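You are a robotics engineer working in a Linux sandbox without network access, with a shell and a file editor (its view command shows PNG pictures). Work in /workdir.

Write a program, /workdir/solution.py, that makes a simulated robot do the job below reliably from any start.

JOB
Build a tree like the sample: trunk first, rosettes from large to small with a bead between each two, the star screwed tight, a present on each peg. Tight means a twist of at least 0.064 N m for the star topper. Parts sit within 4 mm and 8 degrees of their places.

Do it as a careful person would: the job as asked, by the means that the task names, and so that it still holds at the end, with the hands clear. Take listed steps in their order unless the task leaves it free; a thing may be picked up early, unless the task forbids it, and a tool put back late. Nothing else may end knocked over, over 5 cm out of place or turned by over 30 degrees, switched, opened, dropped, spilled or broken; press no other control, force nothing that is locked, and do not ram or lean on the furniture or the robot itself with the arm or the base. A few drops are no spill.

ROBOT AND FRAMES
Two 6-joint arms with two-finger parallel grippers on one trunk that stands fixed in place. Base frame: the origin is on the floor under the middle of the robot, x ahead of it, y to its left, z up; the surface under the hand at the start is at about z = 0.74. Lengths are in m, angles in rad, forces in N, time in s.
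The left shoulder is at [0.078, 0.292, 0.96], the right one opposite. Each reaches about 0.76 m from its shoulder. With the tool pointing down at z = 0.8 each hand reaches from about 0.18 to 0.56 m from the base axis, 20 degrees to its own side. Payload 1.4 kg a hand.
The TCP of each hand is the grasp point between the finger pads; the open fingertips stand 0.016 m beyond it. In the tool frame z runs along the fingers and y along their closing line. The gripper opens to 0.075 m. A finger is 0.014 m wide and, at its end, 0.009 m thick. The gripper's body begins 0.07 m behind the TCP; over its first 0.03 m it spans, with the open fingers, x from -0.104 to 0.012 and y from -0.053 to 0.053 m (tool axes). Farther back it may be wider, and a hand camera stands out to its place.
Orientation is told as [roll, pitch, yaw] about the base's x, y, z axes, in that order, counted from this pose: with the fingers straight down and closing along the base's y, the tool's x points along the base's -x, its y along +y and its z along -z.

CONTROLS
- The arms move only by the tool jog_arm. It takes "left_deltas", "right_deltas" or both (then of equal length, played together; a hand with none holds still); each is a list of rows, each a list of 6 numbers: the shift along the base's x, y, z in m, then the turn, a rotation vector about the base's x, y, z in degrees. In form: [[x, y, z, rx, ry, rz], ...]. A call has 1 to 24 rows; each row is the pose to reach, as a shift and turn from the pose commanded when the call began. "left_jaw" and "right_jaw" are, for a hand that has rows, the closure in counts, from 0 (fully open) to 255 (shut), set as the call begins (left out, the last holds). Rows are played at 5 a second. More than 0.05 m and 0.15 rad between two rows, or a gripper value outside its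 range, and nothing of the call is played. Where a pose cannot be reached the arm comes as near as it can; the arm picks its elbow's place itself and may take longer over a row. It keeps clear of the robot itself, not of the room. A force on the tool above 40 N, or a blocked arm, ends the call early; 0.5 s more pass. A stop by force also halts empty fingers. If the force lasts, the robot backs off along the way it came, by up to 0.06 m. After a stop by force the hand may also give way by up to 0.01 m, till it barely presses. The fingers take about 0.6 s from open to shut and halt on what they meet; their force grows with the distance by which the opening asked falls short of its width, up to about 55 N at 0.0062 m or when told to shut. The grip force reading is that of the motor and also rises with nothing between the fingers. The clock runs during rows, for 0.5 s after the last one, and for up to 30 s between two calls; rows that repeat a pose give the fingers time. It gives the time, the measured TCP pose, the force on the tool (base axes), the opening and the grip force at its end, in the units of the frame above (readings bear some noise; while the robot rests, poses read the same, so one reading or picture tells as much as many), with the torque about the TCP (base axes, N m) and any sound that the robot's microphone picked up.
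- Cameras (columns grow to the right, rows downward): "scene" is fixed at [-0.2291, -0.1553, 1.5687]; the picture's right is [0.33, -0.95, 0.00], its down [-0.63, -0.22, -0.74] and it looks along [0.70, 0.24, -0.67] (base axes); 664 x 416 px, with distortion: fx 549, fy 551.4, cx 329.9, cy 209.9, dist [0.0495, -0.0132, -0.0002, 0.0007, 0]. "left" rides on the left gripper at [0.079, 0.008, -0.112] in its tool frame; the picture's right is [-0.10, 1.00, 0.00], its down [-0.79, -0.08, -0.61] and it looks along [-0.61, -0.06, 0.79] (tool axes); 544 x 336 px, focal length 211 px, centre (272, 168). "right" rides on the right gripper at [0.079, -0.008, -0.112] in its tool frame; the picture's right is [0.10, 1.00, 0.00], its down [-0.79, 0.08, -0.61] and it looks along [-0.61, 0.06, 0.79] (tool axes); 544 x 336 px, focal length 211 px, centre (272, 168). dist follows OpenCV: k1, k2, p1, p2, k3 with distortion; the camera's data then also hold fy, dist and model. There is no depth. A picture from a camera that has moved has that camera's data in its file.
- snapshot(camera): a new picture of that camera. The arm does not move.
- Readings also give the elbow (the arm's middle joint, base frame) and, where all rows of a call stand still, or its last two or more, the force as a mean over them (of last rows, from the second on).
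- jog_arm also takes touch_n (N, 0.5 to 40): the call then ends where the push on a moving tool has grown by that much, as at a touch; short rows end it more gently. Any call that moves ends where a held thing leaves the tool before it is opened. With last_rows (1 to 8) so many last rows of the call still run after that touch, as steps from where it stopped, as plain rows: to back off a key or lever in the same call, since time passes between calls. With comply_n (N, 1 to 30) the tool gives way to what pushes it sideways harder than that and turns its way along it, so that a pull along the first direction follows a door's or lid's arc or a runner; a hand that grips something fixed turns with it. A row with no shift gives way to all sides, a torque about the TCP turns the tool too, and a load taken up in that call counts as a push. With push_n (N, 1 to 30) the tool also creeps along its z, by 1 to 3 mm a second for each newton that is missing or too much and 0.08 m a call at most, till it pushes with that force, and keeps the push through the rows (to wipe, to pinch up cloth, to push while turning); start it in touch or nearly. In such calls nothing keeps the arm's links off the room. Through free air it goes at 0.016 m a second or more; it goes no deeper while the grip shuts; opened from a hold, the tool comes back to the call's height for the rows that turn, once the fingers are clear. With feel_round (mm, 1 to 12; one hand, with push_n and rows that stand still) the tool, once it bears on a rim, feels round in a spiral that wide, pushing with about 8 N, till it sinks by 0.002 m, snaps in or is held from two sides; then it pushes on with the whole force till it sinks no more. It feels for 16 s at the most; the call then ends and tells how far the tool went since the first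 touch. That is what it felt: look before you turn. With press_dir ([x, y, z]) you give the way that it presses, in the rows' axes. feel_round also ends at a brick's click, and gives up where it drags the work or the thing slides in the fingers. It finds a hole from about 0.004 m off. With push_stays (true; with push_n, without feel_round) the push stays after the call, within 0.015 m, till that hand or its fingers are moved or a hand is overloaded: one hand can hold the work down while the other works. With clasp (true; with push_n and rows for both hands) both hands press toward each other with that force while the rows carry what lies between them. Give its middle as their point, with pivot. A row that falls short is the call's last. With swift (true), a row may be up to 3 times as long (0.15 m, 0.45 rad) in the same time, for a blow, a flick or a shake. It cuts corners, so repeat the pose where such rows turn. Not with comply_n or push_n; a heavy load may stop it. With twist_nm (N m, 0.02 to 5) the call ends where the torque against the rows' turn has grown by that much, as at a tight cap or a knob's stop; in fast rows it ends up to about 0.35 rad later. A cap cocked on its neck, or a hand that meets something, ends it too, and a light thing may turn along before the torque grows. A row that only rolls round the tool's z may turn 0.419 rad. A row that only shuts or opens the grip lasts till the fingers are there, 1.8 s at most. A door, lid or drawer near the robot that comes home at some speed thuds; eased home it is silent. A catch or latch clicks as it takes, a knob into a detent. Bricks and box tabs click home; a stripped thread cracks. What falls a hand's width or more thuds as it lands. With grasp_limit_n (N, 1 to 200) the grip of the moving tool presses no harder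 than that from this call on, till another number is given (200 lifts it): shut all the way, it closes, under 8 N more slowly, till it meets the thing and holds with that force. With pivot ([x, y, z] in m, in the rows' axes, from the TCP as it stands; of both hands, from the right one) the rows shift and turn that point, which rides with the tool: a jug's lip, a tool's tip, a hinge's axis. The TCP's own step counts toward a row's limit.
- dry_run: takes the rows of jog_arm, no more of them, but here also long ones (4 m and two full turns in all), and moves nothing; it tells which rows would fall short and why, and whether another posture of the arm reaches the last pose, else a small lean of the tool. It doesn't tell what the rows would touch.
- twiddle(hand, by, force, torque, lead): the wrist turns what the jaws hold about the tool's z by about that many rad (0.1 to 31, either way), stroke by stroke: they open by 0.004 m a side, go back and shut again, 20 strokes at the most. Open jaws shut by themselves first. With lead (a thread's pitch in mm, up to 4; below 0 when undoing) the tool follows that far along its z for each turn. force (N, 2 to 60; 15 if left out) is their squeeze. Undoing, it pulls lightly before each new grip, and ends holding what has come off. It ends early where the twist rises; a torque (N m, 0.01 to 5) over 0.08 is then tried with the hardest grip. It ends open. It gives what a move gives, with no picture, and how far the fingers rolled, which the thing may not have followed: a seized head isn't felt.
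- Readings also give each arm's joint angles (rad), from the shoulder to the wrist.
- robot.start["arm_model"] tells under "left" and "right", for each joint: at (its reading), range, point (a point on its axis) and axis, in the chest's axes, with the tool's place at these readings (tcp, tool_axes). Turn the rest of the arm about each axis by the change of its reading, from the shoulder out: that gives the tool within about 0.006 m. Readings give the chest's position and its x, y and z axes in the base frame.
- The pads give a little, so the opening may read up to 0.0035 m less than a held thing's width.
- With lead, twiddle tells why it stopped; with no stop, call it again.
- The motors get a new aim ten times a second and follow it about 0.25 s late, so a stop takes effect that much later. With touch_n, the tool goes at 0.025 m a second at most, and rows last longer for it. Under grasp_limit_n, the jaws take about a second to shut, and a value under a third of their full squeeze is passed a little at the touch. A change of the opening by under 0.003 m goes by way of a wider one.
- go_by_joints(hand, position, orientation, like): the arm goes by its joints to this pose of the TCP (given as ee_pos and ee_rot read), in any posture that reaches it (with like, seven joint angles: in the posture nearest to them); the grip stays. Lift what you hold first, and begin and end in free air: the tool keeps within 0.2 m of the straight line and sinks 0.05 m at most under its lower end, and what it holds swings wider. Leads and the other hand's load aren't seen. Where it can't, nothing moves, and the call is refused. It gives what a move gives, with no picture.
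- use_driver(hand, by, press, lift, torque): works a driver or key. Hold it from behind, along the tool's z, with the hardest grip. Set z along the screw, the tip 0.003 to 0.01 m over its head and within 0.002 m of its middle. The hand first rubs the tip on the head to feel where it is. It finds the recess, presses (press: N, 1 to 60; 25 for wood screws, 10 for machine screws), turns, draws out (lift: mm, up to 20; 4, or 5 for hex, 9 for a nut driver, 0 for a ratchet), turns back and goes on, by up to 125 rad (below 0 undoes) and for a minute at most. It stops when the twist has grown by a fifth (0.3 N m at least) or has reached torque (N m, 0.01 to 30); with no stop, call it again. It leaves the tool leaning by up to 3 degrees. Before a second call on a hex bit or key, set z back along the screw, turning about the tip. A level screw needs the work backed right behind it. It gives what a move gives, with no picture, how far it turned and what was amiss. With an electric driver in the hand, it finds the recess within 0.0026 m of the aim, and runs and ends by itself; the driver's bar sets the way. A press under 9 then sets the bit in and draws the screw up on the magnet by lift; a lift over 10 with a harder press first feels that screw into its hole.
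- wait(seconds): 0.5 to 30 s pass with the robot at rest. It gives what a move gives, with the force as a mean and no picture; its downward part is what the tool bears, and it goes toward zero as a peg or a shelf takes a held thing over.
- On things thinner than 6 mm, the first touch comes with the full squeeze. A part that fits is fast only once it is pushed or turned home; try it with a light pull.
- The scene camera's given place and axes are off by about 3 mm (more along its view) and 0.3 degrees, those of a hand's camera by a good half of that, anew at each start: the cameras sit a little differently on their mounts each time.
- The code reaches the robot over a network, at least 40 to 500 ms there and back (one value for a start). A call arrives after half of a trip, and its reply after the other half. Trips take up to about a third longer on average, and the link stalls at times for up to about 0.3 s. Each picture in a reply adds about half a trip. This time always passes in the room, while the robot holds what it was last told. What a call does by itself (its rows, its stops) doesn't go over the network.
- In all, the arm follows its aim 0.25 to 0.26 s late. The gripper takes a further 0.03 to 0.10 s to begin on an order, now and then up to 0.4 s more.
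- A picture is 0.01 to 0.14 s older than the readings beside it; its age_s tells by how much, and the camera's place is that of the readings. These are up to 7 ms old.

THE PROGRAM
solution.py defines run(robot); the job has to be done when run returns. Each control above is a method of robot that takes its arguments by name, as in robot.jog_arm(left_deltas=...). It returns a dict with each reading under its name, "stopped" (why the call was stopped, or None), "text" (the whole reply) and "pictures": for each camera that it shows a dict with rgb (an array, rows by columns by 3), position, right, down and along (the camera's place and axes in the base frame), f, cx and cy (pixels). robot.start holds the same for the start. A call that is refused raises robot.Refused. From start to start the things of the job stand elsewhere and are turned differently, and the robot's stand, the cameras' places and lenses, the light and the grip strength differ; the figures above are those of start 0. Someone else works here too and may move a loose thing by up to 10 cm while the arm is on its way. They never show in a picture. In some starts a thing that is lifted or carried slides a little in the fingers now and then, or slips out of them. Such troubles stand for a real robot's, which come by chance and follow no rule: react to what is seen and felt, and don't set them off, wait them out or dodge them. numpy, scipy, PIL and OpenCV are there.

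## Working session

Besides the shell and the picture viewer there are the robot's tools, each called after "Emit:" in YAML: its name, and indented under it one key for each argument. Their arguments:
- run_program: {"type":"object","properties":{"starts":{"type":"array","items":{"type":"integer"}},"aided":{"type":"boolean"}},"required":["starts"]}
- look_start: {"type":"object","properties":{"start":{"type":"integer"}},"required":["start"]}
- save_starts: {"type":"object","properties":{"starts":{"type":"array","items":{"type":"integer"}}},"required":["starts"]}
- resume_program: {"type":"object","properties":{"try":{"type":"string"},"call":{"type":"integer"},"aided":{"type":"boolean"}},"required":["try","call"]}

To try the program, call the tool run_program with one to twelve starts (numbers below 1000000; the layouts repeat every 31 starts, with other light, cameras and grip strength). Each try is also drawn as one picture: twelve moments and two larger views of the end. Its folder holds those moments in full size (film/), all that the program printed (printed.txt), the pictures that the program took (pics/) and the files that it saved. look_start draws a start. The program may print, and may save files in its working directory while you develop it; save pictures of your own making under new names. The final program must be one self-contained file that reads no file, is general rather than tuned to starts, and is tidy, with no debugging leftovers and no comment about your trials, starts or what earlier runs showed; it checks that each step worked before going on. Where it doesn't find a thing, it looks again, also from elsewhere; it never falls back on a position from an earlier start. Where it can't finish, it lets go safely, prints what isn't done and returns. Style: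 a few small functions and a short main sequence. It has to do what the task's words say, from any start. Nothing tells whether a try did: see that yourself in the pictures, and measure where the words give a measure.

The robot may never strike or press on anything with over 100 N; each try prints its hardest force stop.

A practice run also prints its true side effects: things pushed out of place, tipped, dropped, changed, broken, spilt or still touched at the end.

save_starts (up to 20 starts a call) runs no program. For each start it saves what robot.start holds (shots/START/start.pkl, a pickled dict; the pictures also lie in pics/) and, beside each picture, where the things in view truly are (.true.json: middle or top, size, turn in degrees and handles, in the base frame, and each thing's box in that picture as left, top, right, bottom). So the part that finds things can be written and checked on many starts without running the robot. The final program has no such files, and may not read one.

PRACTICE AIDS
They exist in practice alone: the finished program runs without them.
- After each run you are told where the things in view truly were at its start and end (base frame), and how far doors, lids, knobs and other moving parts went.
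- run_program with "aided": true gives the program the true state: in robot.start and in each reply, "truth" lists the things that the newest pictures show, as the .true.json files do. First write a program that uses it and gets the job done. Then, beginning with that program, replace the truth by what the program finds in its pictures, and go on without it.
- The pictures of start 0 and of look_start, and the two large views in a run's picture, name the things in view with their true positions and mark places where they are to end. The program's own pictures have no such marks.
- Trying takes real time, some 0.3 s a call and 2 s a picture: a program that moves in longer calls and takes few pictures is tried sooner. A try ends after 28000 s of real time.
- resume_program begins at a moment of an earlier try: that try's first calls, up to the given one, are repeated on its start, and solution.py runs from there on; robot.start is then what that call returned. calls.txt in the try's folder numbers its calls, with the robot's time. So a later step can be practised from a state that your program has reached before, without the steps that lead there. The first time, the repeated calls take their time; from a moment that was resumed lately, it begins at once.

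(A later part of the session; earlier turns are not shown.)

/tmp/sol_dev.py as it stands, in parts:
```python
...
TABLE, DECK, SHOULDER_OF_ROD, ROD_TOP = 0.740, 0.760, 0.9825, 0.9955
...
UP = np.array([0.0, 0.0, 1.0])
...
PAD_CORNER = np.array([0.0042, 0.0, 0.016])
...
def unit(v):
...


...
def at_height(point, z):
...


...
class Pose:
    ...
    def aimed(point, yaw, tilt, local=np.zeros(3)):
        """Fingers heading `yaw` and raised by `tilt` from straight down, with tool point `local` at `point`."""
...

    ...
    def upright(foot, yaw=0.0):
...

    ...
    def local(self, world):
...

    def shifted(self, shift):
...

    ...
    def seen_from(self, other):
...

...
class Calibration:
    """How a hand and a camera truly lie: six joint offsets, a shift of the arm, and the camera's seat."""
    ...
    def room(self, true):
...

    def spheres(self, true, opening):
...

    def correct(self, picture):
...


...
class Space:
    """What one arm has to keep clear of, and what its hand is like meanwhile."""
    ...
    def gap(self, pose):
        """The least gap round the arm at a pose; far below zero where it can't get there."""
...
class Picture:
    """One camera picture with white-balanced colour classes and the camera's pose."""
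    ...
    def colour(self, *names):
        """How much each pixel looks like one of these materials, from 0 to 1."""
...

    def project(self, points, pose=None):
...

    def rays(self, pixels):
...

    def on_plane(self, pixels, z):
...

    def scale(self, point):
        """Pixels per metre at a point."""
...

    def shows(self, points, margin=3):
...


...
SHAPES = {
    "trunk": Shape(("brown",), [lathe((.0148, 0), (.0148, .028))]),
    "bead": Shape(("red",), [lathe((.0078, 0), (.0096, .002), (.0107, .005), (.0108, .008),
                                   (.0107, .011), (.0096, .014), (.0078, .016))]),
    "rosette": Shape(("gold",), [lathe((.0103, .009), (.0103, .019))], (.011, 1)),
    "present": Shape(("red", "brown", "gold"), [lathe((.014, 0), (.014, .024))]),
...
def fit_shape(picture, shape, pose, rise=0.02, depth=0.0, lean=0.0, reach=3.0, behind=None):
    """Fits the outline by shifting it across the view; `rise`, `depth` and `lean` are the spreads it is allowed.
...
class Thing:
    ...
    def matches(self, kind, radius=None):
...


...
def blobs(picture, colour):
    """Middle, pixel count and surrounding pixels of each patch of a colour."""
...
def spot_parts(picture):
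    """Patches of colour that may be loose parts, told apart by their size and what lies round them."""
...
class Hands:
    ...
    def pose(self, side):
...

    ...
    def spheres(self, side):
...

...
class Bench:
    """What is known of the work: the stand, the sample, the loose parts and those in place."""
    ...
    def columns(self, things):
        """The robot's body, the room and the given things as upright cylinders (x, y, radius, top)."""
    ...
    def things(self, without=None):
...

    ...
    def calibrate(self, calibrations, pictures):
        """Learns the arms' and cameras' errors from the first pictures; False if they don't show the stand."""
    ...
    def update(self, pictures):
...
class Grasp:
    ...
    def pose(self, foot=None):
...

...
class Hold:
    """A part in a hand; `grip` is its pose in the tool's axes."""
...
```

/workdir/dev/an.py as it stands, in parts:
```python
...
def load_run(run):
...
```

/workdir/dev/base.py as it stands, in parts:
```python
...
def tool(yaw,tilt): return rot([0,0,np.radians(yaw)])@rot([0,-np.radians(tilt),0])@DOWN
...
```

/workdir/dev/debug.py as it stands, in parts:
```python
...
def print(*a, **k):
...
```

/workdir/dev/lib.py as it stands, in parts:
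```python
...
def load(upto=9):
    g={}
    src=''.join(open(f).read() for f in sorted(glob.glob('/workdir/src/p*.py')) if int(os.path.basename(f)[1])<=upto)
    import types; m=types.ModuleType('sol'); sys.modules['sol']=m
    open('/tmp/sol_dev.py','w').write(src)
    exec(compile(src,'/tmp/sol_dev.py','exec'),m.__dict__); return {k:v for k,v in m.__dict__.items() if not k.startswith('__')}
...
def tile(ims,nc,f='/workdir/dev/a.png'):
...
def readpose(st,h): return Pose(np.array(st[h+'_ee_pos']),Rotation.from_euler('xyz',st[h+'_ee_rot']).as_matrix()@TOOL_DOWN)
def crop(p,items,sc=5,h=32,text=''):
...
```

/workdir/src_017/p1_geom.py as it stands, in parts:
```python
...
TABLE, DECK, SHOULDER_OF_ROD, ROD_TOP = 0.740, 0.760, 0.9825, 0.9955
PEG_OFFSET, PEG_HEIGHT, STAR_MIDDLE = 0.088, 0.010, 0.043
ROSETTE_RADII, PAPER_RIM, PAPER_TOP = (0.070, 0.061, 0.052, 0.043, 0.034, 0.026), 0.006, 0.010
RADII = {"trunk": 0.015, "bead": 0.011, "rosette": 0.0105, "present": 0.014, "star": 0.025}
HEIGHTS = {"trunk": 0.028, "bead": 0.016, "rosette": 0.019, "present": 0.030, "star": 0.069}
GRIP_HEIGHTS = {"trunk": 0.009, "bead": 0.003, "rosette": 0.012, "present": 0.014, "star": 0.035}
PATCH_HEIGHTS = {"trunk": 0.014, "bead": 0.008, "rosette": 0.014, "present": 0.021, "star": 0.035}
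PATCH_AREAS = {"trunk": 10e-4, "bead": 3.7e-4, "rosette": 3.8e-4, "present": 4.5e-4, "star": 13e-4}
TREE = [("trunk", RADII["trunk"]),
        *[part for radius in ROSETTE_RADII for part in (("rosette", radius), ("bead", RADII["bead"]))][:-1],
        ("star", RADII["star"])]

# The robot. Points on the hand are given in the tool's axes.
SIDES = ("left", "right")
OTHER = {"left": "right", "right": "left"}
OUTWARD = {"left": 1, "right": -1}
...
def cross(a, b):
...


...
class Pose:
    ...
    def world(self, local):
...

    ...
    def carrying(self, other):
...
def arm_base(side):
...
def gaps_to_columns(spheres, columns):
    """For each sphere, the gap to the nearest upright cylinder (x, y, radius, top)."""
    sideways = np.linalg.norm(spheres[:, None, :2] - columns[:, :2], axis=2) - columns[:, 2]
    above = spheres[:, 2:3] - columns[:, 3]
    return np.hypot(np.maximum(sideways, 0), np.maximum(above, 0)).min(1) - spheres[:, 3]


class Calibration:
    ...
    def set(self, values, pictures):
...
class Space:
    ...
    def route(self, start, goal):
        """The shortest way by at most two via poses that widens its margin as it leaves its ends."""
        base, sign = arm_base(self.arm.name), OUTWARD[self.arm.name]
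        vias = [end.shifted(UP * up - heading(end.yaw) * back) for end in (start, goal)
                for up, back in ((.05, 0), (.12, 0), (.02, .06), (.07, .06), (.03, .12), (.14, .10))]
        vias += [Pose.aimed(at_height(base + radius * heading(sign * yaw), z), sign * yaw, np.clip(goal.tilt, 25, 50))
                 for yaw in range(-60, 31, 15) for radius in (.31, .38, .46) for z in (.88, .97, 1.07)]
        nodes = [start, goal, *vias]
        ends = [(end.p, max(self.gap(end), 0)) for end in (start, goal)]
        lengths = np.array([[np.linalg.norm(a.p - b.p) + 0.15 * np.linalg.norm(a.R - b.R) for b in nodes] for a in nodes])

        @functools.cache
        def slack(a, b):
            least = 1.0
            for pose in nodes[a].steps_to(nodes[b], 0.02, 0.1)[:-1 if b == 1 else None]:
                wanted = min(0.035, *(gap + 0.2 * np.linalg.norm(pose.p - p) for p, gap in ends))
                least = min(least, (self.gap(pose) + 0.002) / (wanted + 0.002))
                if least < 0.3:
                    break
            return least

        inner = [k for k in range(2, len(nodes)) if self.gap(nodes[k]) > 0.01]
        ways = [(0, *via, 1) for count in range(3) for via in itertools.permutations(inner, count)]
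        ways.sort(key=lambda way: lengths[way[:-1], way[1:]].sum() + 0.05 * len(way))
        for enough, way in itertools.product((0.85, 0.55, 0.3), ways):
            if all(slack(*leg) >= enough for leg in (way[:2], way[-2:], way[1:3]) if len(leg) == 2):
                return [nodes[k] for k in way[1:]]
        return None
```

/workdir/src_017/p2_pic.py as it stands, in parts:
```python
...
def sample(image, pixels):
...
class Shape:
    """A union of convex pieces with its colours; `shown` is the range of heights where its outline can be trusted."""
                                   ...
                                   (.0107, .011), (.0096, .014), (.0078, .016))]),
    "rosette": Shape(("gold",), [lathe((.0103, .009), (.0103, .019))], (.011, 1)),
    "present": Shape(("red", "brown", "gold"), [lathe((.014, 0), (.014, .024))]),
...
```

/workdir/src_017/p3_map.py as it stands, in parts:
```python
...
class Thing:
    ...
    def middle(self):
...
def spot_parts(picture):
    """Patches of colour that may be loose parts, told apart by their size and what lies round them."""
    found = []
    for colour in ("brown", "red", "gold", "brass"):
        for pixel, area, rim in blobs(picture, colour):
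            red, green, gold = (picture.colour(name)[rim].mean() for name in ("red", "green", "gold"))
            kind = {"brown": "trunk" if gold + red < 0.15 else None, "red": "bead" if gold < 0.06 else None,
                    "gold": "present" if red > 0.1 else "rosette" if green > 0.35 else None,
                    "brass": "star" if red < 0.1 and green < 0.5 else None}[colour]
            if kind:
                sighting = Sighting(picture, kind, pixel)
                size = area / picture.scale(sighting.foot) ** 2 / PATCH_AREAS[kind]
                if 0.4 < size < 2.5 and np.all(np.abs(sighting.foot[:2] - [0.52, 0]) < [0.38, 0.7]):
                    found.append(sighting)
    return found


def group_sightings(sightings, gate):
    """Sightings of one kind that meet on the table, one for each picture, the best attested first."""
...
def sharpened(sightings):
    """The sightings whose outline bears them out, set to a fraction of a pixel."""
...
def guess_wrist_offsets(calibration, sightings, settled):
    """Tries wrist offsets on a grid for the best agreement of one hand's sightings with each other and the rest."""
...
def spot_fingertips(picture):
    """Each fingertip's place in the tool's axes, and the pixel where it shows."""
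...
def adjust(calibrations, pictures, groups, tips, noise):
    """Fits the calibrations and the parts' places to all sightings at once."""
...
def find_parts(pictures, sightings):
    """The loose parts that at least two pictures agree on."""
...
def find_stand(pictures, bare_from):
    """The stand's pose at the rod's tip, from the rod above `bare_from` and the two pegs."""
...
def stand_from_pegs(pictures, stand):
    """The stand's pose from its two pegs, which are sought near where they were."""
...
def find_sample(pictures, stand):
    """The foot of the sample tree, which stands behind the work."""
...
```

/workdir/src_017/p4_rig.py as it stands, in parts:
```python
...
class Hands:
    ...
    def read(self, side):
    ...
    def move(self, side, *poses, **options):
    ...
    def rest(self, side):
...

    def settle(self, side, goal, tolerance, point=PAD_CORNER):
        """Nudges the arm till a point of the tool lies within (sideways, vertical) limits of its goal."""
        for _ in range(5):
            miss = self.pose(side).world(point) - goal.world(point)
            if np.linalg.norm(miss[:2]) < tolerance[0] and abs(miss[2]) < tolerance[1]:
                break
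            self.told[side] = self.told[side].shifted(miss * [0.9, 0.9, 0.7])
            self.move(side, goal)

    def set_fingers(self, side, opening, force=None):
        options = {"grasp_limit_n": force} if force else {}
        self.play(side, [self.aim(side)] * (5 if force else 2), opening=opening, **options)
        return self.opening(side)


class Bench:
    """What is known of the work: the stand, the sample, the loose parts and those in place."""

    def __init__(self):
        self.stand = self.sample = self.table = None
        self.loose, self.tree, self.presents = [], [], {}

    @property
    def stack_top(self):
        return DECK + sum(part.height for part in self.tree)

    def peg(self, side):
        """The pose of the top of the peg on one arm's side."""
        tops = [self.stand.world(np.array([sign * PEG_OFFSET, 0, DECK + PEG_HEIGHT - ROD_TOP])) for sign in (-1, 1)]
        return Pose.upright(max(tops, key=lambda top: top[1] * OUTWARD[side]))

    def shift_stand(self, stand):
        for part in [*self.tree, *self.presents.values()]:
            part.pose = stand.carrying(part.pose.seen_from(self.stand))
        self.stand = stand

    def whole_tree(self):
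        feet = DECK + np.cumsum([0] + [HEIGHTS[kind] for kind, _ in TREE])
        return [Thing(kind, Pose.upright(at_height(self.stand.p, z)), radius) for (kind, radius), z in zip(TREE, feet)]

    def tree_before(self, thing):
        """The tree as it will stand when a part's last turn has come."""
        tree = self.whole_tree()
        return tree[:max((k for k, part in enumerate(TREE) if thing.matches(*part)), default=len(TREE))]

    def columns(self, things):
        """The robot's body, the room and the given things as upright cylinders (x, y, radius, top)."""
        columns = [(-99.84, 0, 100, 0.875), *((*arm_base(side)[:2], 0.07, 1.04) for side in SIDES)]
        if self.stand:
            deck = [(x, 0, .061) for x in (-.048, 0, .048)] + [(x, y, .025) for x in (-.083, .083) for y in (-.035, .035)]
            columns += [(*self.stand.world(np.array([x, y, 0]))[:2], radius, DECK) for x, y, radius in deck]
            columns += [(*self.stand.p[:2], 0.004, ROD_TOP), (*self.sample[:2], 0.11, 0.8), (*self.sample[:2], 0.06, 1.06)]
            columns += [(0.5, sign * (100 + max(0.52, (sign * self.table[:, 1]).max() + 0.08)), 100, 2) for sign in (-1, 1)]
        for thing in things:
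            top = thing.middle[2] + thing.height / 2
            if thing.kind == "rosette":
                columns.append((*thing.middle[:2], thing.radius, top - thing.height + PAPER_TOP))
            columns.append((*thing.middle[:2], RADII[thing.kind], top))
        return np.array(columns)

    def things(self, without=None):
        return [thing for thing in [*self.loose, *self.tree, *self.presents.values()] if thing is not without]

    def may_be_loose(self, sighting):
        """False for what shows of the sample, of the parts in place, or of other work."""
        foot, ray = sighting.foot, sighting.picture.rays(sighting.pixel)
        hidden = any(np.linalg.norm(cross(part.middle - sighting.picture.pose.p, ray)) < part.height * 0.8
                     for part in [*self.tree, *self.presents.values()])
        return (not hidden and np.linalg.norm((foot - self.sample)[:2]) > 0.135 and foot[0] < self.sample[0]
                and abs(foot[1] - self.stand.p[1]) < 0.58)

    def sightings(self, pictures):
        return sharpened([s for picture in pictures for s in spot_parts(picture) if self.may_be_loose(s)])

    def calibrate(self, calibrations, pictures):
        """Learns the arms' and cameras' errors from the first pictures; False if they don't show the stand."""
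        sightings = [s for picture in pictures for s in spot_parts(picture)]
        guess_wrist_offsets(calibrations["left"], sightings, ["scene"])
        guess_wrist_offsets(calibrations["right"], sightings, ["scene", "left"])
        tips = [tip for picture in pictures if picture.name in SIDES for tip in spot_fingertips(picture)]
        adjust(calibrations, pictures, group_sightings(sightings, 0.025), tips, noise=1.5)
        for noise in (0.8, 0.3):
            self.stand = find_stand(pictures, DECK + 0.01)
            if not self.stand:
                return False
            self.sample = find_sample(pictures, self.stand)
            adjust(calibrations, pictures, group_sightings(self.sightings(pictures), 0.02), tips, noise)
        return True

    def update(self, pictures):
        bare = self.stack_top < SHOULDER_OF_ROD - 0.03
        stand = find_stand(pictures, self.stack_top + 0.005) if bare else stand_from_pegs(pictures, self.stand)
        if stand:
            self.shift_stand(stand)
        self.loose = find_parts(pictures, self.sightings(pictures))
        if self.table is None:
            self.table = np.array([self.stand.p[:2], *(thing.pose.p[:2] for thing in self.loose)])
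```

View /workdir/dev/a.png

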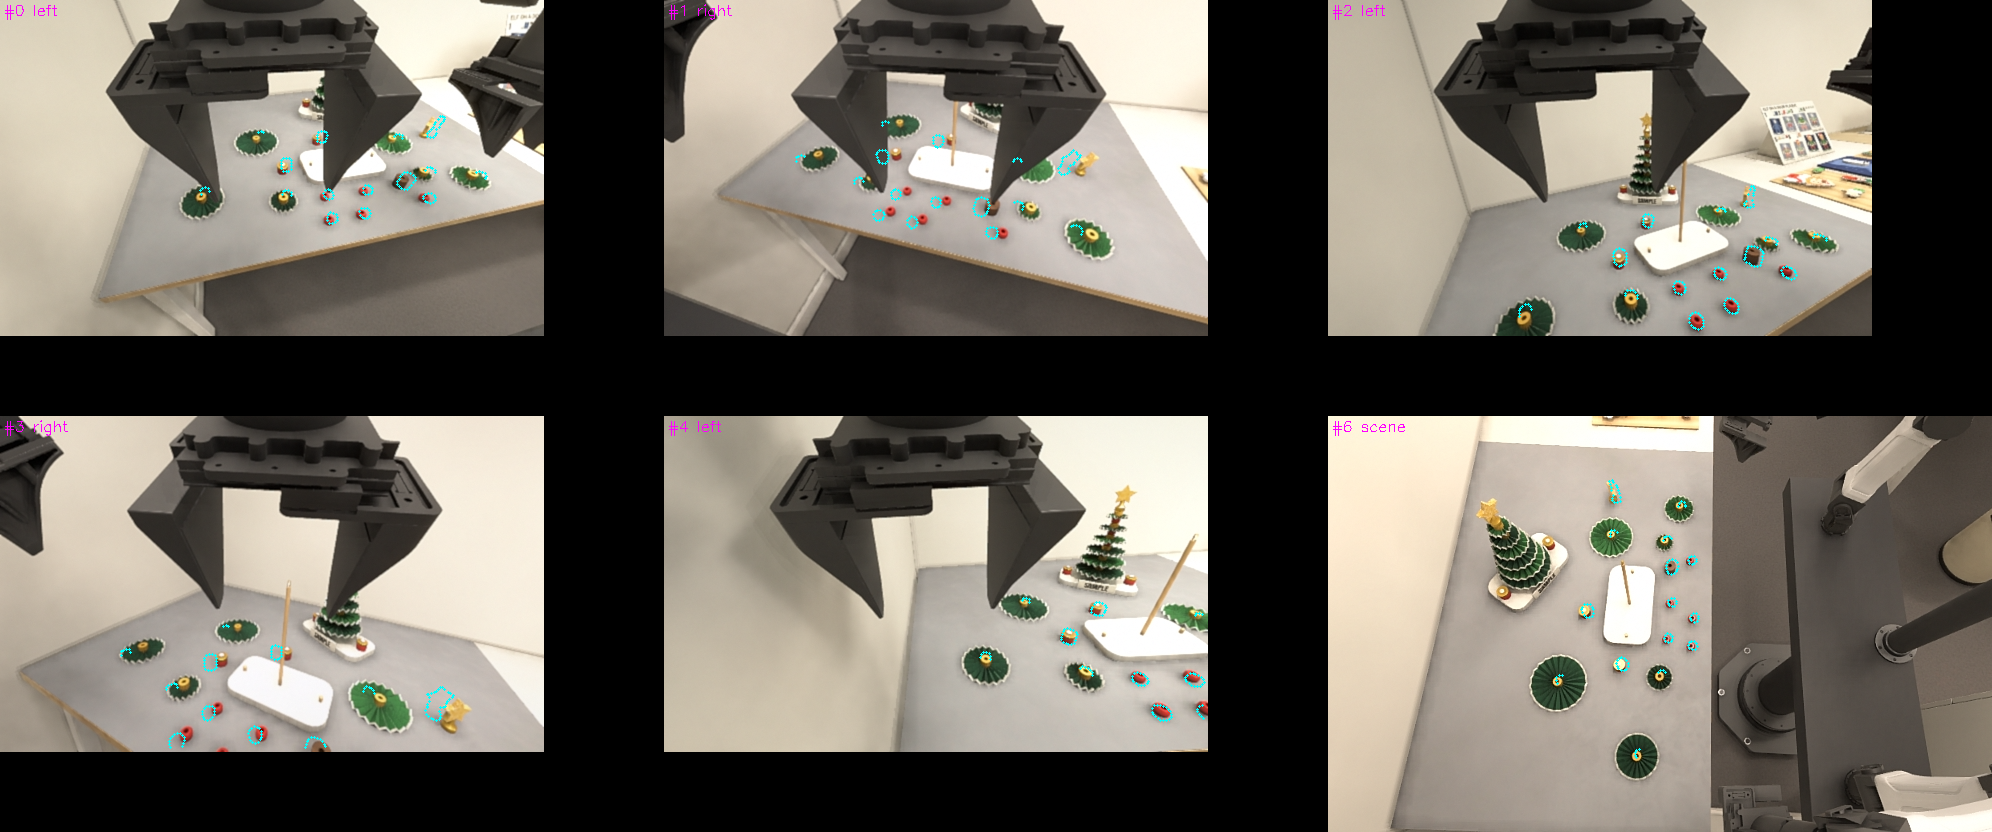

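```bash
cd /workdir; cat > dev/sv.py <<'E'
"survey pictures of a run -> calibrated Pictures"
import sys; sys.path.insert(0,'/workdir/dev')
from an import *
def pictures_of(run,ns,P=None):
    if P is None: P,F,cal=load_run(run)
    out=[]
    for n in ns:
        d=P[n]; h=d['name']; hand=(readpose(d['state'],h),d['state'][h+'_gripper_width']) if h!='scene' else ()
        out.append(Picture(h,d['data'],*hand))
    return out
def truths(P,ns):
    T={}
    for n in ns:
        for t in P[n]['truth'] or []:
            if t['name'] in K and t['centre'][2]<.8: T[t['name'],round(t['centre'][0]*100),round(t['centre'][1]*100)]=t
    return list(T.values())
def calibrated(run,ns=range(7),P=None):
    ps=pictures_of(run,ns,P); C={n:Calibration(n) for n in ('left','right','scene')}; B=Bench()
    for p in ps: C[p.name].correct(p)
    ok=B.calibrate(C,ps); return ps,C,B
E
cat > dev/h2.py <<'E'
from sv import *
P,F,cal=load_run('017_start6')
ps,C,B=calibrated('017_start6',range(7),P)
ims=[]
for t in truths(P,range(7)):
    if t['name']=='round present':
        foot=at_height(t['centre'],TABLE)
        for p in ps:
            if not p.shows(foot): continue
            near=[(s.kind,) for s in spot_parts(p) if np.linalg.norm(s.foot-foot)<.03]
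            bl=[(c,round(a/p.scale(foot)**2*1e4,1),*[round(p.colour(k)[r].mean(),2) for k in ('red','gold')]) for c in ('red','gold') for u,a,r in blobs(p,c) if np.linalg.norm(u-p.project(foot+UP*.015))<10]
            f=fit_shape(p,SHAPES['present'],Pose.upright(foot)); g=fit_shape(p,SHAPES['bead'],Pose.upright(foot))
            print(foot[:2],p.name,near,bl,'%.2f %.2f'%(f.support,g.support)); ims.append(crop(p,[(SHAPES['present'],f.pose)],6,16))
tile(ims,7)
E
cd dev; python h2.py; cat > h3.py <<'E'
from sv import *
P,F,cal=load_run('017_start9')
ps,C,B=calibrated('017_start9',range(7),P); B.update(ps)
ro=[t for t in B.loose if t.matches('rosette',.061)][0]; B.loose.remove(ro)
g=Grasp('right',ro,35,47,.021); foot=np.array([.6445,-.2454,.7378]); tool=g.pose(foot)
H=Hold('right',ro,Pose(tool.local(foot),Pose.upright(foot).seen_from(tool).R),.0195)
start=Pose.aimed(np.array([.6317,-.2521,.7663]),35,47,PAD_CORNER)
sp=Space(C['right'],B.columns(B.things()),.0195,H.spheres()); print('gap',sp.gap(start),'room',C['right'].room(start))
sp2=Space(C['right'],B.columns(B.things()),.0195); print('no load',sp2.gap(start))
for up in (.01,.02,.03,.05,.08): print(up,sp.gap(start.shifted(UP*up)),sp2.gap(start.shifted(UP*up)))
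E
python h3.py
```

```text
[0.574 0.056] left [('bead',)] [('red', np.float64(2.0), np.float32(0.09), np.float32(0.03)), ('gold', np.float64(0.8), np.float32(0.12), np.float32(0.07)), ('gold', np.float64(1.0), np.float32(0.17), np.float32(0.1))] 0.78 0.47
[0.574 0.056] right [('bead',), ('present',)] [('red', np.float64(1.9), np.float32(0.1), np.float32(0.06)), ('gold', np.float64(2.2), np.float32(0.2), np.float32(0.1))] 0.70 0.41
[0.574 0.056] left [('present',)] [('red', np.float64(2.4), np.float32(0.08), np.float32(0.1)), ('gold', np.float64(3.3), np.float32(0.21), np.float32(0.09))] 0.76 0.43
[0.574 0.056] right [('bead',), ('present',)] [('red', np.float64(2.6), np.float32(0.11), np.float32(0.06)), ('gold', np.float64(2.7), np.float32(0.21), np.float32(0.11))] 0.77 0.45
[0.574 0.056] left [('present',)] [('red', np.float64(2.9), np.float32(0.08), np.float32(0.08)), ('gold', np.float64(3.0), np.float32(0.2), np.float32(0.09))] 0.82 0.50
[0.574 0.056] right [('present',)] [('red', np.float64(3.5), np.float32(0.11), np.float32(0.07)), ('gold', np.float64(3.2), np.float32(0.28), np.float32(0.1))] 0.82 0.57
[0.574 0.056] scene [] [] 0.22 0.00
[ 0.674 -0.08 ] left [('bead',)] [('red', np.float64(2.1), np.float32(0.09), np.float32(0.02)), ('gold', np.float64(1.6), np.float32(0.15), np.float32(0.06))] 0.62 0.60
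[ 0.674 -0.08 ] right [] [('red', np.float64(1.0), np.float32(0.04), np.float32(0.03))] 0.44 0.38
[ 0.674 -0.08 ] left [('bead',)] [('red', np.float64(2.4), np.float32(0.1), np.float32(0.04)), ('gold', np.float64(0.9), np.float32(0.29), np.float32(0.12))] 0.69 0.56
[ 0.674 -0.08 ] right [] [('red', np.float64(1.4), np.float32(0.09), np.float32(0.03)), ('gold', np.float64(1.4), np.float32(0.11), np.float32(0.1))] 0.50 0.56
[ 0.674 -0.08 ] left [('present',)] [('red', np.float64(3.0), np.float32(0.08), np.float32(0.09)), ('gold', np.float64(2.9), np.float32(0.22), np.float32(0.08))] 0.83 0.79
[ 0.674 -0.08 ] right [('bead',)] [('red', np.float64(2.3), np.float32(0.1), np.float32(0.04)), ('gold', np.float64(1.8), np.float32(0.18), np.float32(0.09))] 0.81 0.71
[ 0.674 -0.08 ] scene [('star',)] [('gold', np.float64(5.4), np.float32(0.03), np.float32(0.11))] 0.89 0.17
gap -0.011 room 0.07368331555669283
no load 0.013614468132089
0.01 -0.011 0.020224632186145914
0.02 -0.011 0.020224632186145914
0.03 -0.011 0.020468087012488888
0.05 0.0012999999999999783 0.029483977410168272
0.08 0.017739885328276885 0.05416017715447548
```

View /workdir/dev/a.png

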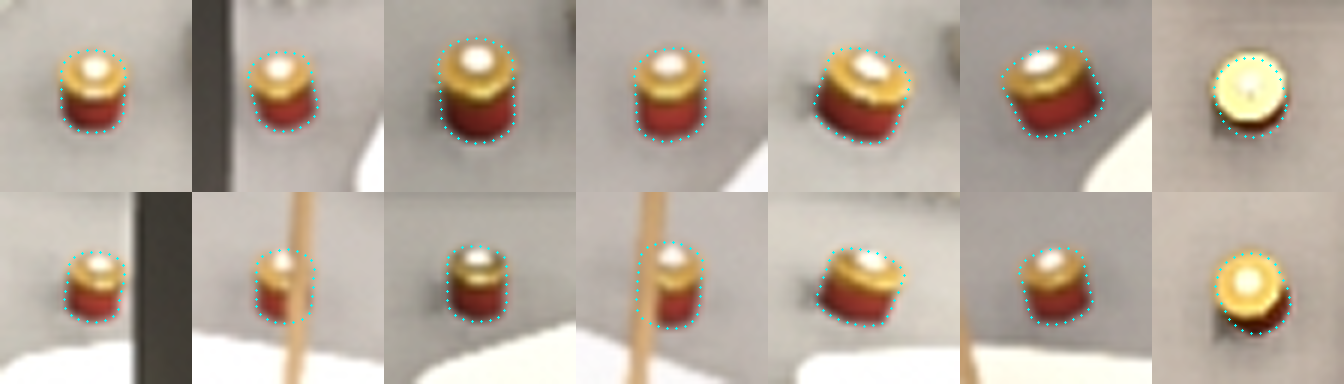

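```bash
cd /workdir/dev; cat > h4.py <<'E'
"cache calibrated surveys"
from sv import *
from multiprocessing import Pool
def one(run):
    P,F,cal=load_run(run); ps,C,B=calibrated(run,range(7),P)
    return dict(run=run,data=[(P[n]['name'],P[n]['data'],(p.pose.p,p.pose.R)) for n,p in enumerate(ps)],T=truths(P,range(7)),stand=(B.stand.p,B.stand.R),sample=B.sample)
if __name__=='__main__':
    runs=[os.path.basename(os.path.dirname(f)) for pat in sys.argv[1:] for f in sorted(glob.glob(f'/workdir/runs/{pat}_start*/debug.pkl'))]
    with Pool(2) as p: R=p.map(one,runs,1)
    old=pickle.load(open('surveys.pkl','rb')) if os.path.exists('surveys.pkl') else []
    pickle.dump([o for o in old if o['run'] not in runs]+R,open('surveys.pkl','wb'))
E
time OMP_NUM_THREADS=1 python h4.py 012 014 017
cat > h5.py <<'E'
from sv import *
def restore(r):
    ps=[]
    for name,data,pose in r['data']:
        p=Picture(name,data); p.pose=Pose(*pose); ps.append(p)
    B=Bench(); B.stand=Pose(*r['stand']); B.sample=r['sample']; return ps,B
if __name__=='__main__':
  S={}
  for r in pickle.load(open('surveys.pkl','rb')):
    ps,B=restore(r)
    for p in ps:
        bl=list(blobs(p,'red'))
        for t in r['T']:
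            k=K[t['name']]; foot=at_height(t['centre'],TABLE)
            if k in('bead','present'):
                for u,a,rim in bl:
                    if np.linalg.norm(u-p.project(foot+UP*.007))<.014*p.scale(foot):
                        ray=p.rays(u); off=(p.on_plane(u,TABLE)-foot)[:2]@unit(ray[:2])
                        S.setdefault(k,[]).append([a/p.scale(foot)**2*1e4,*[p.colour(*c)[rim].mean() for c in (('gold',),('brass',),('brass','brown'))],off*1e3])
  for k,v in S.items(): print(k,len(v),'\n',np.percentile(v,[0,2,10,50,90,98,100],axis=0).round(3))
E
python h5.py
```

```text
bead 421 
 [[ 0.288  0.     0.     0.    -3.456]
 [ 1.185  0.     0.     0.    -1.78 ]
 [ 3.277  0.     0.     0.    -0.311]
 [ 4.159  0.     0.     0.     5.483]
 [ 5.583  0.     0.     0.    11.958]
 [ 6.24   0.     0.     0.    15.038]
 [ 6.495  0.     0.02   0.169 17.077]]
present 152 
 [[  1.      0.022   0.054   0.115 -13.597]
 [  1.44    0.031   0.086   0.154 -12.39 ]
 [  2.066   0.05    0.1     0.168 -11.223]
 [  3.13    0.089   0.136   0.203  -6.856]
 [  4.065   0.209   0.276   0.306  -0.468]
 [  5.009   0.234   0.32    0.425   1.009]
 [  5.355   0.246   0.377   0.498   1.7  ]]
real	2m9.253s
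user	3m56.293s
sys	0m4.203s
```

```bash
cd /workdir; for s in 0 1 13 18; do grep "stroke" runs/017_start$s/log.txt | awk '{printf "%s%s/%s ", ($3=="True"?"T":""), $9, $7}'; echo; done; grep -A3 "torque grew" runs/017_start18/log.txt | grep -v stroke | cut -c1-150 | head; grep -B14 "closed to" runs/017_start13/log.txt | cut -c1-150; grep -h " seat" runs/017_start*/log.txt | awk '{print $3,$6,$7,$8,$9}' | sort | awk '{printf "%s | ", $0}' | cut -c1-2600
```

```text
0.04/10 0.05/48 0.07/10 0.05/48 0.06/10 0.0/48 0.04/10 0.05/48 0.01/10 -0.04/48 0.05/10 0.03/48 0.05/10 0.06/48 0.05/10 0.04/48 0.05/10 0.05/48 0.05/10 0.03/48 0.04/10 0.03/48 0.02/10 0.0/48 T-0.07/10 T-0.03/10 
-0.02/48 0.05/10 0.02/48 0.03/10 0.05/48 0.04/10 0.02/48 0.05/10 0.03/48 0.06/10 0.0/48 0.05/10 0.02/48 0.08/10 0.04/48 0.01/10 0.01/48 0.06/10 0.05/48 0.05/10 0.03/48 0.03/10 0.06/48 T0.01/10 T-0.12/10 
0.01/48 0.0/10 0.02/48 0.02/10 0.0/48 0.03/10 0.0/48 0.04/10 0.02/48 0.06/9 0.01/48 0.02/10 0.07/48 0.03/10 0.03/48 0.04/10 0.04/48 0.04/10 0.08/48 0.03/10 -0.04/48 0.06/10 -0.02/48 T-0.09/10 T-0.07/10 
0.03/10 0.04/48 0.01/9 0.05/48 0.05/10 0.01/48 0.02/10 0.06/48 0.06/9 0.02/48 0.08/10 0.01/48 0.06/10 0.04/48 0.06/10 0.04/48 0.07/10 0.06/48 0.03/9 0.03/48 0.03/10 0.07/48 0.1/10 T-0.1/48 T-0.11/48 
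1472.7 CALL 682 jog_arm stopped: stopped in row 9 (right hand): the torque grew by the amount asked; the commanded pose is now the measured one heard:
1477.2       play 682 r at [575.5, -83.1, 1023.0] yt 23 70 lag [0.0, 0.0, 0.0] w 48.0 F [-2.3, 0.1, 0.5] Tz -0.1 stopped in row 9 (right hand): the to
1478.7       play 683 r at [575.4, -83.0, 1023.1] yt 23 70 lag [-0.1, 0.1, 0.1] w 75.0 F [0.6, 1.3, 0.4] Tz -0.04 
1481.2       play 684 r at [576.6, -81.7, 1027.4] yt 23 71 lag [0.5, 2.2, 5.0] w 75.0 F [0.9, 0.3, 0.1] Tz 0.02 
--
1486.1 CALL 687 jog_arm stopped: stopped in row 3 (right hand): the torque grew by the amount asked; the commanded pose is now the measured one heard:
1487.4       play 687 r at [575.5, -81.5, 1021.7] yt 20 70 lag [0.0, 0.0, 0.0] w 48.2 F [0.1, 1.0, 1.8] Tz -0.11 stopped in row 3 (right hand): the to
1488.9       play 688 r at [575.5, -81.7, 1021.5] yt 20 70 lag [0.0, -0.1, -0.2] w 74.9 F [-0.2, 0.4, 0.5] Tz 0.0 
1490.7       play 689 r at [538.7, -96.3, 1051.3] yt 20 71 lag [0.7, -0.8, -0.4] w 74.9 F [2.3, -0.1, 0.5] Tz 0.0 
1221.3    locate #105 right gold sup 0.64 [-0.6, 2.9, 4.6]
1221.3    locate #104 right gold sup 0.89 [-0.5, 0.3, -0.3]
1221.3    locate #105 right gold sup 0.89 [0.1, -0.0, 0.2]
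1221.3 TAKE present r14 right yaw-0 tilt 53 gap 11 [562.1, 186.8, 742.4] call 658
1226.6       play 659 r at [565.3, 187.7, 764.8] yt 44 53 lag [1.7, -0.6, 2.3] w 50.8 F [0.8, 0.5, 1.0] Tz 0.02 
1227.9       play 660 r at [562.6, 186.0, 748.3] yt 44 52 lag [-0.9, -2.1, -7.9] w 50.8 F [-0.2, -0.8, 0.2] Tz -0.01 
1230.2       play 661 r at [563.6, 189.6, 760.2] yt 44 53 lag [0.1, 1.4, 3.8] w 50.8 F [-1.6, -1.7, 1.3] Tz -0.02 
1231.6       play 662 r at [561.9, 186.9, 750.6] yt 44 52 lag [-1.6, -1.2, -5.5] w 50.8 F [1.8, 1.9, -0.8] Tz 0.04 
1233.9       play 663 r at [565.2, 190.1, 763.0] yt 44 53 lag [1.6, 1.9, 6.5] w 50.8 F [-1.5, -1.3, 1.7] Tz 0.05 
1236.1       play 664 r at [560.9, 185.8, 744.0] yt 44 52 lag [-2.5, -2.3, -12.0] w 50.8 F [0.4, 1.0, -1.7] Tz -0.01 
1239.0       play 665 r at [564.1, 188.5, 766.4] yt 44 53 lag [0.5, 0.3, 10.0] w 50.8 F [-1.2, -0.8, 1.0] Tz 0.0 
1243.5       play 666 r at [565.5, 190.3, 766.6] yt 44 53 lag [1.9, 2.0, 10.0] w 0.0 F [0.1, 0.4, 0.3] Tz -0.01 
1244.9       play 667 r at [565.1, 189.0, 765.3] yt 43 53 lag [1.5, 0.8, 8.9] w 50.7 F [-0.5, 0.1, 1.0] Tz 0.05 
1248.4       play 668 r at [555.2, 178.8, 786.3] yt 44 53 lag [2.5, 1.0, 2.5] w 50.7 F [5.5, 3.9, -1.8] Tz -0.03 
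1248.4 PRINT Trouble: the fingers closed to 0 mm on the present.
bead 0.65 [-0.2, -0.3, 0.0] | bead 0.67 [-0.0, -0.3, -1.7] | bead 0.76 [-0.3, -0.4, -0.2] | bead 0.78 [-0.4, -0.7, 0.1] | bead 0.79 [-0.1, -0.3, -0.6] | bead 0.83 [-0.1, -0.0, -0.3] | bead 0.85 [-0.3, -0.5, -1.8] | bead 0.85 [-0.3, 0.1, -0.8] | bead 0.85 [-0.6, 0.7, -1.1] | bead 0.85 [0.1, -0.2, -0.1] | bead 0.87 [-0.3, 0.4, -1.3] | bead 0.89 [-0.2, 0.5, -0.0] | bead 0.96 [-0.1, -0.3, 0.8] | bead 0.98 [-0.3, 1.2, 2.0] | bead 0.98 [-0.4, 1.0, 0.4] | bead 0.98 [-0.5, 1.3, 1.5] | bead 1.00 [-0.1, 0.2, 0.6] | bead 1.00 [-0.3, 0.8, 0.8] | bead 1.00 [-0.3, 0.9, 0.4] | bead 1.00 [-0.9, 1.0, 0.5] | bead 1.00 [0.2, -0.5, -0.6] | present 0.74 [-0.5, 0.3, 0.4] | present 0.75 [0.8, -0.1, 0.8] | present 0.75 [1.7, -0.8, -1.1] | present 0.79 [0.4, 0.2, -0.5] | present 0.80 [0.7, -0.2, 0.9] | present 0.84 [1.4, -0.2, -0.5] | present 0.86 [0.8, 0.0, 0.1] | present 0.96 [1.0, 0.2, -0.7] | rosette 0.62 [-0.8, -1.0, -1.1] | rosette 0.69 [-1.6, -2.1, 0.9] | rosette 0.76 [-0.6, 0.3, -2.6] | rosette 0.76 [-1.1, -2.5, 1.8] | rosette 0.76 [0.1, -0.1, 0.2] | rosette 0.79 [-0.2, -0.2, -0.7] | rosette 0.79 [-0.5, -0.6, -1.9] | rosette 0.83 [-0.6, -0.0, -1.3] | rosette 0.86 [-0.9, -0.7, -0.8] | rosette 0.86 [-0.9, 0.3, -2.5] | rosette 0.87 [-0.3, -0.5, -1.5] | rosette 0.87 [-1.2, -1.0, -1.2] | rosette 0.87 [-1.5, -1.3, -1.6] | rosette 0.90 [-0.7, 0.4, -0.7] | rosette 0.90 [-1.3, 1.2, -2.0] | rosette 0.90 [0.4, -0.7, 0.2] | rosette 0.93 [-0.5, -0.7, -2.2] | rosette 0.93 [-1.2, -1.1, -0.8] | rosette 0.94 [-0.3, -0.2, -1.1] | rosette 0.97 [-0.7, 1.4, -0.5] | rosette 0.97 [0.1, -1.2, -2.0] | rosette 1.00 [-0.6, 0.9, -1.1] | rosette 1.00 [-1.0, -0.2, -4.5] | rosette 1.00 [-1.0, -1.4, -0.8] | rosette 1.00 [0.2, -0.3, 0.4] | trunk 0.79 [-0.4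, -0.8, 0.6] | trunk 0.90 [-0.8, 0.9, -1.8] | trunk 0.96 [-0.6, 0.4, -4.2] | trunk 0.99 [-1.0, 1.2, -3.1] | trunk 1.00 [-0.2, 1.1, 1.7] | trunk 1.00 [0.0, 0.4, 1.3] | 
```

```bash
cd /workdir
cat > /tmp/ed.py <<'E'
import re
def sub(f,a,b,n=1):
    s=open(f).read(); assert s.count(a)>=1,(f,a); assert n==0 or s.count(a)==n,(f,a,s.count(a)); open(f,'w').write(s.replace(a,b))
def between(f,a,b,new):
    s=open(f).read(); i=s.index(a); j=s.index(b,i) if b else len(s); open(f,'w').write(s[:i]+new+s[j:])
P1,P2,P3,P4,P5=['/workdir/src/'+n for n in('p1_geom.py','p2_pic.py','p3_map.py','p4_rig.py','p5_job.py')]
E
cat > /tmp/e1.py <<'E'
exec(open('/tmp/ed.py').read())
sub(P1,'''    return np.hypot(np.maximum(sideways, 0), np.maximum(above, 0)).min(1) - spheres[:, 3]''',
'''    inside = np.minimum(np.maximum(sideways, above), 0)
    return (np.hypot(np.maximum(sideways, 0), np.maximum(above, 0)) + inside).min(1) - spheres[:, 3]''')
sub(P1,'''        base, sign = arm_base(self.arm.name), OUTWARD[self.arm.name]
''','''        base, sign = arm_base(self.arm.name), OUTWARD[self.arm.name]
        if self.gap(start) < 0:
            for lifted in (start.shifted(UP * up) for up in np.arange(0.01, 0.1, 0.01)):
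                way = self.gap(lifted) > 0.002 and self.route(lifted, goal)
                if way:
                    return [lifted, *way]
''')
sub(P1,'"present": 0.021, "star"','"present": -0.004, "star"')
sub(P1,'"present": 4.5e-4','"present": 3.1e-4')
sub(P1,'''        ("star", RADII["star"])]
''','''        ("star", RADII["star"])]
PARTS = TREE + [("present", RADII["present"])] * 2
WALL_FROM_STAND, NEAREST_WALL = 0.505, 0.385
''')
sub(P2,'"rosette": Shape(("gold",),','"rosette": Shape(("brass", "brown"),')
sub(P3,'''            red, green, gold = (picture.colour(name)[rim].mean() for name in ("red", "green", "gold"))
            kind = {"brown": "trunk" if gold + red < 0.15 else None, "red": "bead" if gold < 0.06 else None,
                    "gold": "present" if red > 0.1 else "rosette" if green > 0.35 else None,
''','''            red, green, brass = (picture.colour(name)[rim].mean() for name in ("red", "green", "brass"))
            kind = {"brown": "trunk" if brass + red < 0.2 else None, "red": "bead" if brass < 0.035 else "present",
                    "gold": "rosette" if red < 0.1 and green > 0.35 else None,
''')
between(P4,'    def settle(','    def set_fingers','''    def settle(self, side, goal, tolerance, point=PAD_CORNER):
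        """Nudges the arm till a point of the tool lies within (sideways, vertical) limits of its goal.

        A stretched arm answers a nudge late and too strongly."""
        room = self.calibrations[side].room(goal)
        gain = np.array([0.9, 0.9, 0.7]) * np.interp(room, (0.008, 0.025), (0.4, 1))
        for _ in range(5):
            if room < 0.015:
                self.rest(side)
            miss = self.pose(side).world(point) - goal.world(point)
            if np.linalg.norm(miss[:2]) < tolerance[0] and abs(miss[2]) < tolerance[1]:
                break
            self.told[side] = self.told[side].shifted(miss * gain)
            self.move(side, goal)

''')
between(P4,'class Bench:',None,'''class Bench:
    """What is known of the work: the stand, the sample, the loose parts and those in place."""

    def __init__(self):
        self.stand = self.sample = self.table = None
        self.wall, self.loose, self.placed = NEAREST_WALL, [], []

    @property
    def tree(self):
        return [part for part in self.placed if part.kind != "present"]

    @property
    def stack_top(self):
        return DECK + sum(part.height for part in self.tree)

    def peg(self, side):
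        """The pose of the top of the peg on one arm's side."""
        tops = [self.stand.world(np.array([sign * PEG_OFFSET, 0, DECK + PEG_HEIGHT - ROD_TOP])) for sign in (-1, 1)]
        return Pose.upright(max(tops, key=lambda top: top[1] * OUTWARD[side]))

    def free_pegs(self):
        return [side for side in SIDES if all(np.linalg.norm(part.pose.p - self.peg(side).p) > 0.03 for part in self.placed)]

    def shift_stand(self, stand):
        for part in self.placed:
            part.pose = stand.carrying(part.pose.seen_from(self.stand))
        self.stand = stand

    def whole_tree(self):
        feet = DECK + np.cumsum([0] + [HEIGHTS[kind] for kind, _ in TREE])
        return [Thing(kind, Pose.upright(at_height(self.stand.p, z)), radius) for (kind, radius), z in zip(TREE, feet)]

    def tree_before(self, thing):
        """The tree as it will stand when a part's last turn has come."""
        tree = self.whole_tree()
        return tree[:max((k for k, part in enumerate(TREE) if thing.matches(*part)), default=len(TREE))]

    def columns(self, things):
        """The robot's body, the room and the given things as upright cylinders (x, y, radius, top)."""
        columns = [(-99.84, 0, 100, 0.875), *((*arm_base(side)[:2], 0.07, 1.04) for side in SIDES)]
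        if self.stand:
            deck = [(x, 0, .061) for x in (-.048, 0, .048)] + [(x, y, .025) for x in (-.083, .083) for y in (-.035, .035)]
            columns += [(*self.stand.world(np.array([x, y, 0]))[:2], radius, DECK) for x, y, radius in deck]
            columns += [(*self.stand.p[:2], 0.004, ROD_TOP), (0.4, self.wall + 100, 100, 2)]
            columns += [(*self.sample[:2], 0.11, 0.8), (*self.sample[:2], 0.06, 1.06)]
        for thing in things:
            top = thing.middle[2] + thing.height / 2
            if thing.kind == "rosette":
                columns.append((*thing.middle[:2], thing.radius, top - thing.height + PAPER_TOP))
            columns.append((*thing.middle[:2], RADII[thing.kind], top))
        return np.array(columns)

    def things(self):
        return self.loose + self.placed

    def all_found(self, held):
        found = sorted(self.things() + held, key=lambda thing: (thing.kind, thing.radius))
        return len(found) == len(PARTS) and all(thing.matches(*part) for thing, part in zip(found, sorted(PARTS)))

    def may_be_loose(self, sighting):
        """False for what shows of the sample, of the parts in place, or of other work."""
        foot, ray = sighting.foot, sighting.picture.rays(sighting.pixel)
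        hidden = any(np.linalg.norm(cross(part.middle - sighting.picture.pose.p, ray)) < part.height * 0.8
                     for part in self.placed)
        return (not hidden and np.linalg.norm((foot - self.sample)[:2]) > 0.135 and foot[0] < self.sample[0]
                and abs(foot[1] - self.stand.p[1]) < 0.58)

    def sightings(self, pictures):
        return sharpened([s for picture in pictures for s in spot_parts(picture) if self.may_be_loose(s)])

    def calibrate(self, calibrations, pictures):
        """Learns the arms' and cameras' errors from the first pictures; False if they don't show the stand."""
        sightings = [s for picture in pictures for s in spot_parts(picture)]
        guess_wrist_offsets(calibrations["left"], sightings, ["scene"])
        guess_wrist_offsets(calibrations["right"], sightings, ["scene", "left"])
        tips = [tip for picture in pictures if picture.name in SIDES for tip in spot_fingertips(picture)]
        adjust(calibrations, pictures, group_sightings(sightings, 0.025), tips, noise=1.5)
        for noise in (0.8, 0.3):
            self.stand = find_stand(pictures, DECK + 0.01)
            if not self.stand:
                return False
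            self.sample, self.wall = find_sample(pictures, self.stand), self.stand.p[1] + WALL_FROM_STAND
            adjust(calibrations, pictures, group_sightings(self.sightings(pictures), 0.02), tips, noise)
        return True

    def update(self, pictures):
        bare = self.stack_top < SHOULDER_OF_ROD - 0.03
        stand = find_stand(pictures, self.stack_top + 0.005) if bare else stand_from_pegs(pictures, self.stand)
        if stand:
            self.shift_stand(stand)
        self.loose = find_parts(pictures, self.sightings(pictures))
        if self.table is None:
            self.table = np.array([self.stand.p[:2], *(thing.pose.p[:2] for thing in self.loose)])
''')
E
python /tmp/e1.py; cd dev; cat > h6.py <<'E'
"survey quality on cached surveys"
from h5 import *
from multiprocessing import Pool
def one(r):
    ps,B=restore(r); S=B.sightings(ps); B.update(ps); o=[]; used=set(); few=[]; err=[]
    for t in r['T']:
        k=K[t['name']]; c=np.array(t['centre'][:2]); m=[x for x in B.loose if np.linalg.norm(x.pose.p[:2]-c)<.015]
        n=len({s.picture for s in S if s.kind==k and np.linalg.norm(s.foot[:2]-c)<.018})
        if n<4: few.append('%s%d'%(k[:2],n))
        if not m: o.append('MISS %s %s'%(k,c)); continue
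        used.add(m[0]); err.append(np.linalg.norm(m[0].pose.p[:2]-c))
        if not m[0].matches(k,t['size'][0]/2 if k=='rosette' else None): o.append('WRONG %s %s as %s %.3f'%(k,c,m[0].kind,m[0].radius))
    o+=['EXTRA %s %s'%(x.kind,x.pose.p[:2]) for x in B.loose if x not in used]
    return '%s %s err %.1f few %s %s'%(r['run'],B.all_found([]),max(err)*1e3,few,o)
if __name__=='__main__':
    R=[r for r in pickle.load(open('surveys.pkl','rb')) if not sys.argv[1:] or r['run'][:3] in sys.argv[1:]]
    with Pool(2) as p: print('\n'.join(p.map(one,R,1)))
E
OMP_NUM_THREADS=1 python h6.py
```

```text
012_start0 True err 6.1 few ['be3', 'st3'] []
012_start3 True err 8.3 few ['ro3'] []
012_start8 True err 4.7 few ['ro2'] []
014_start0 True err 6.1 few ['be3', 'be3', 'st3'] []
014_start1 True err 2.9 few ['ro3'] []
014_start2 True err 5.4 few [] []
014_start3 True err 8.5 few ['ro3'] []
014_start4 False err 4.9 few ['ro3', 'st3'] ['EXTRA star [ 0.3971 -0.5013]']
014_start7 True err 6.5 few ['be3'] []
017_start0 True err 7.4 few ['be3', 'st3'] []
017_start1 True err 3.3 few ['ro3'] []
017_start13 True err 6.2 few [] []
017_start18 True err 10.6 few ['ro3', 'st3'] []
017_start6 True err 4.4 few ['ro2'] []
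017_start9 True err 7.2 few ['ro2'] []
```

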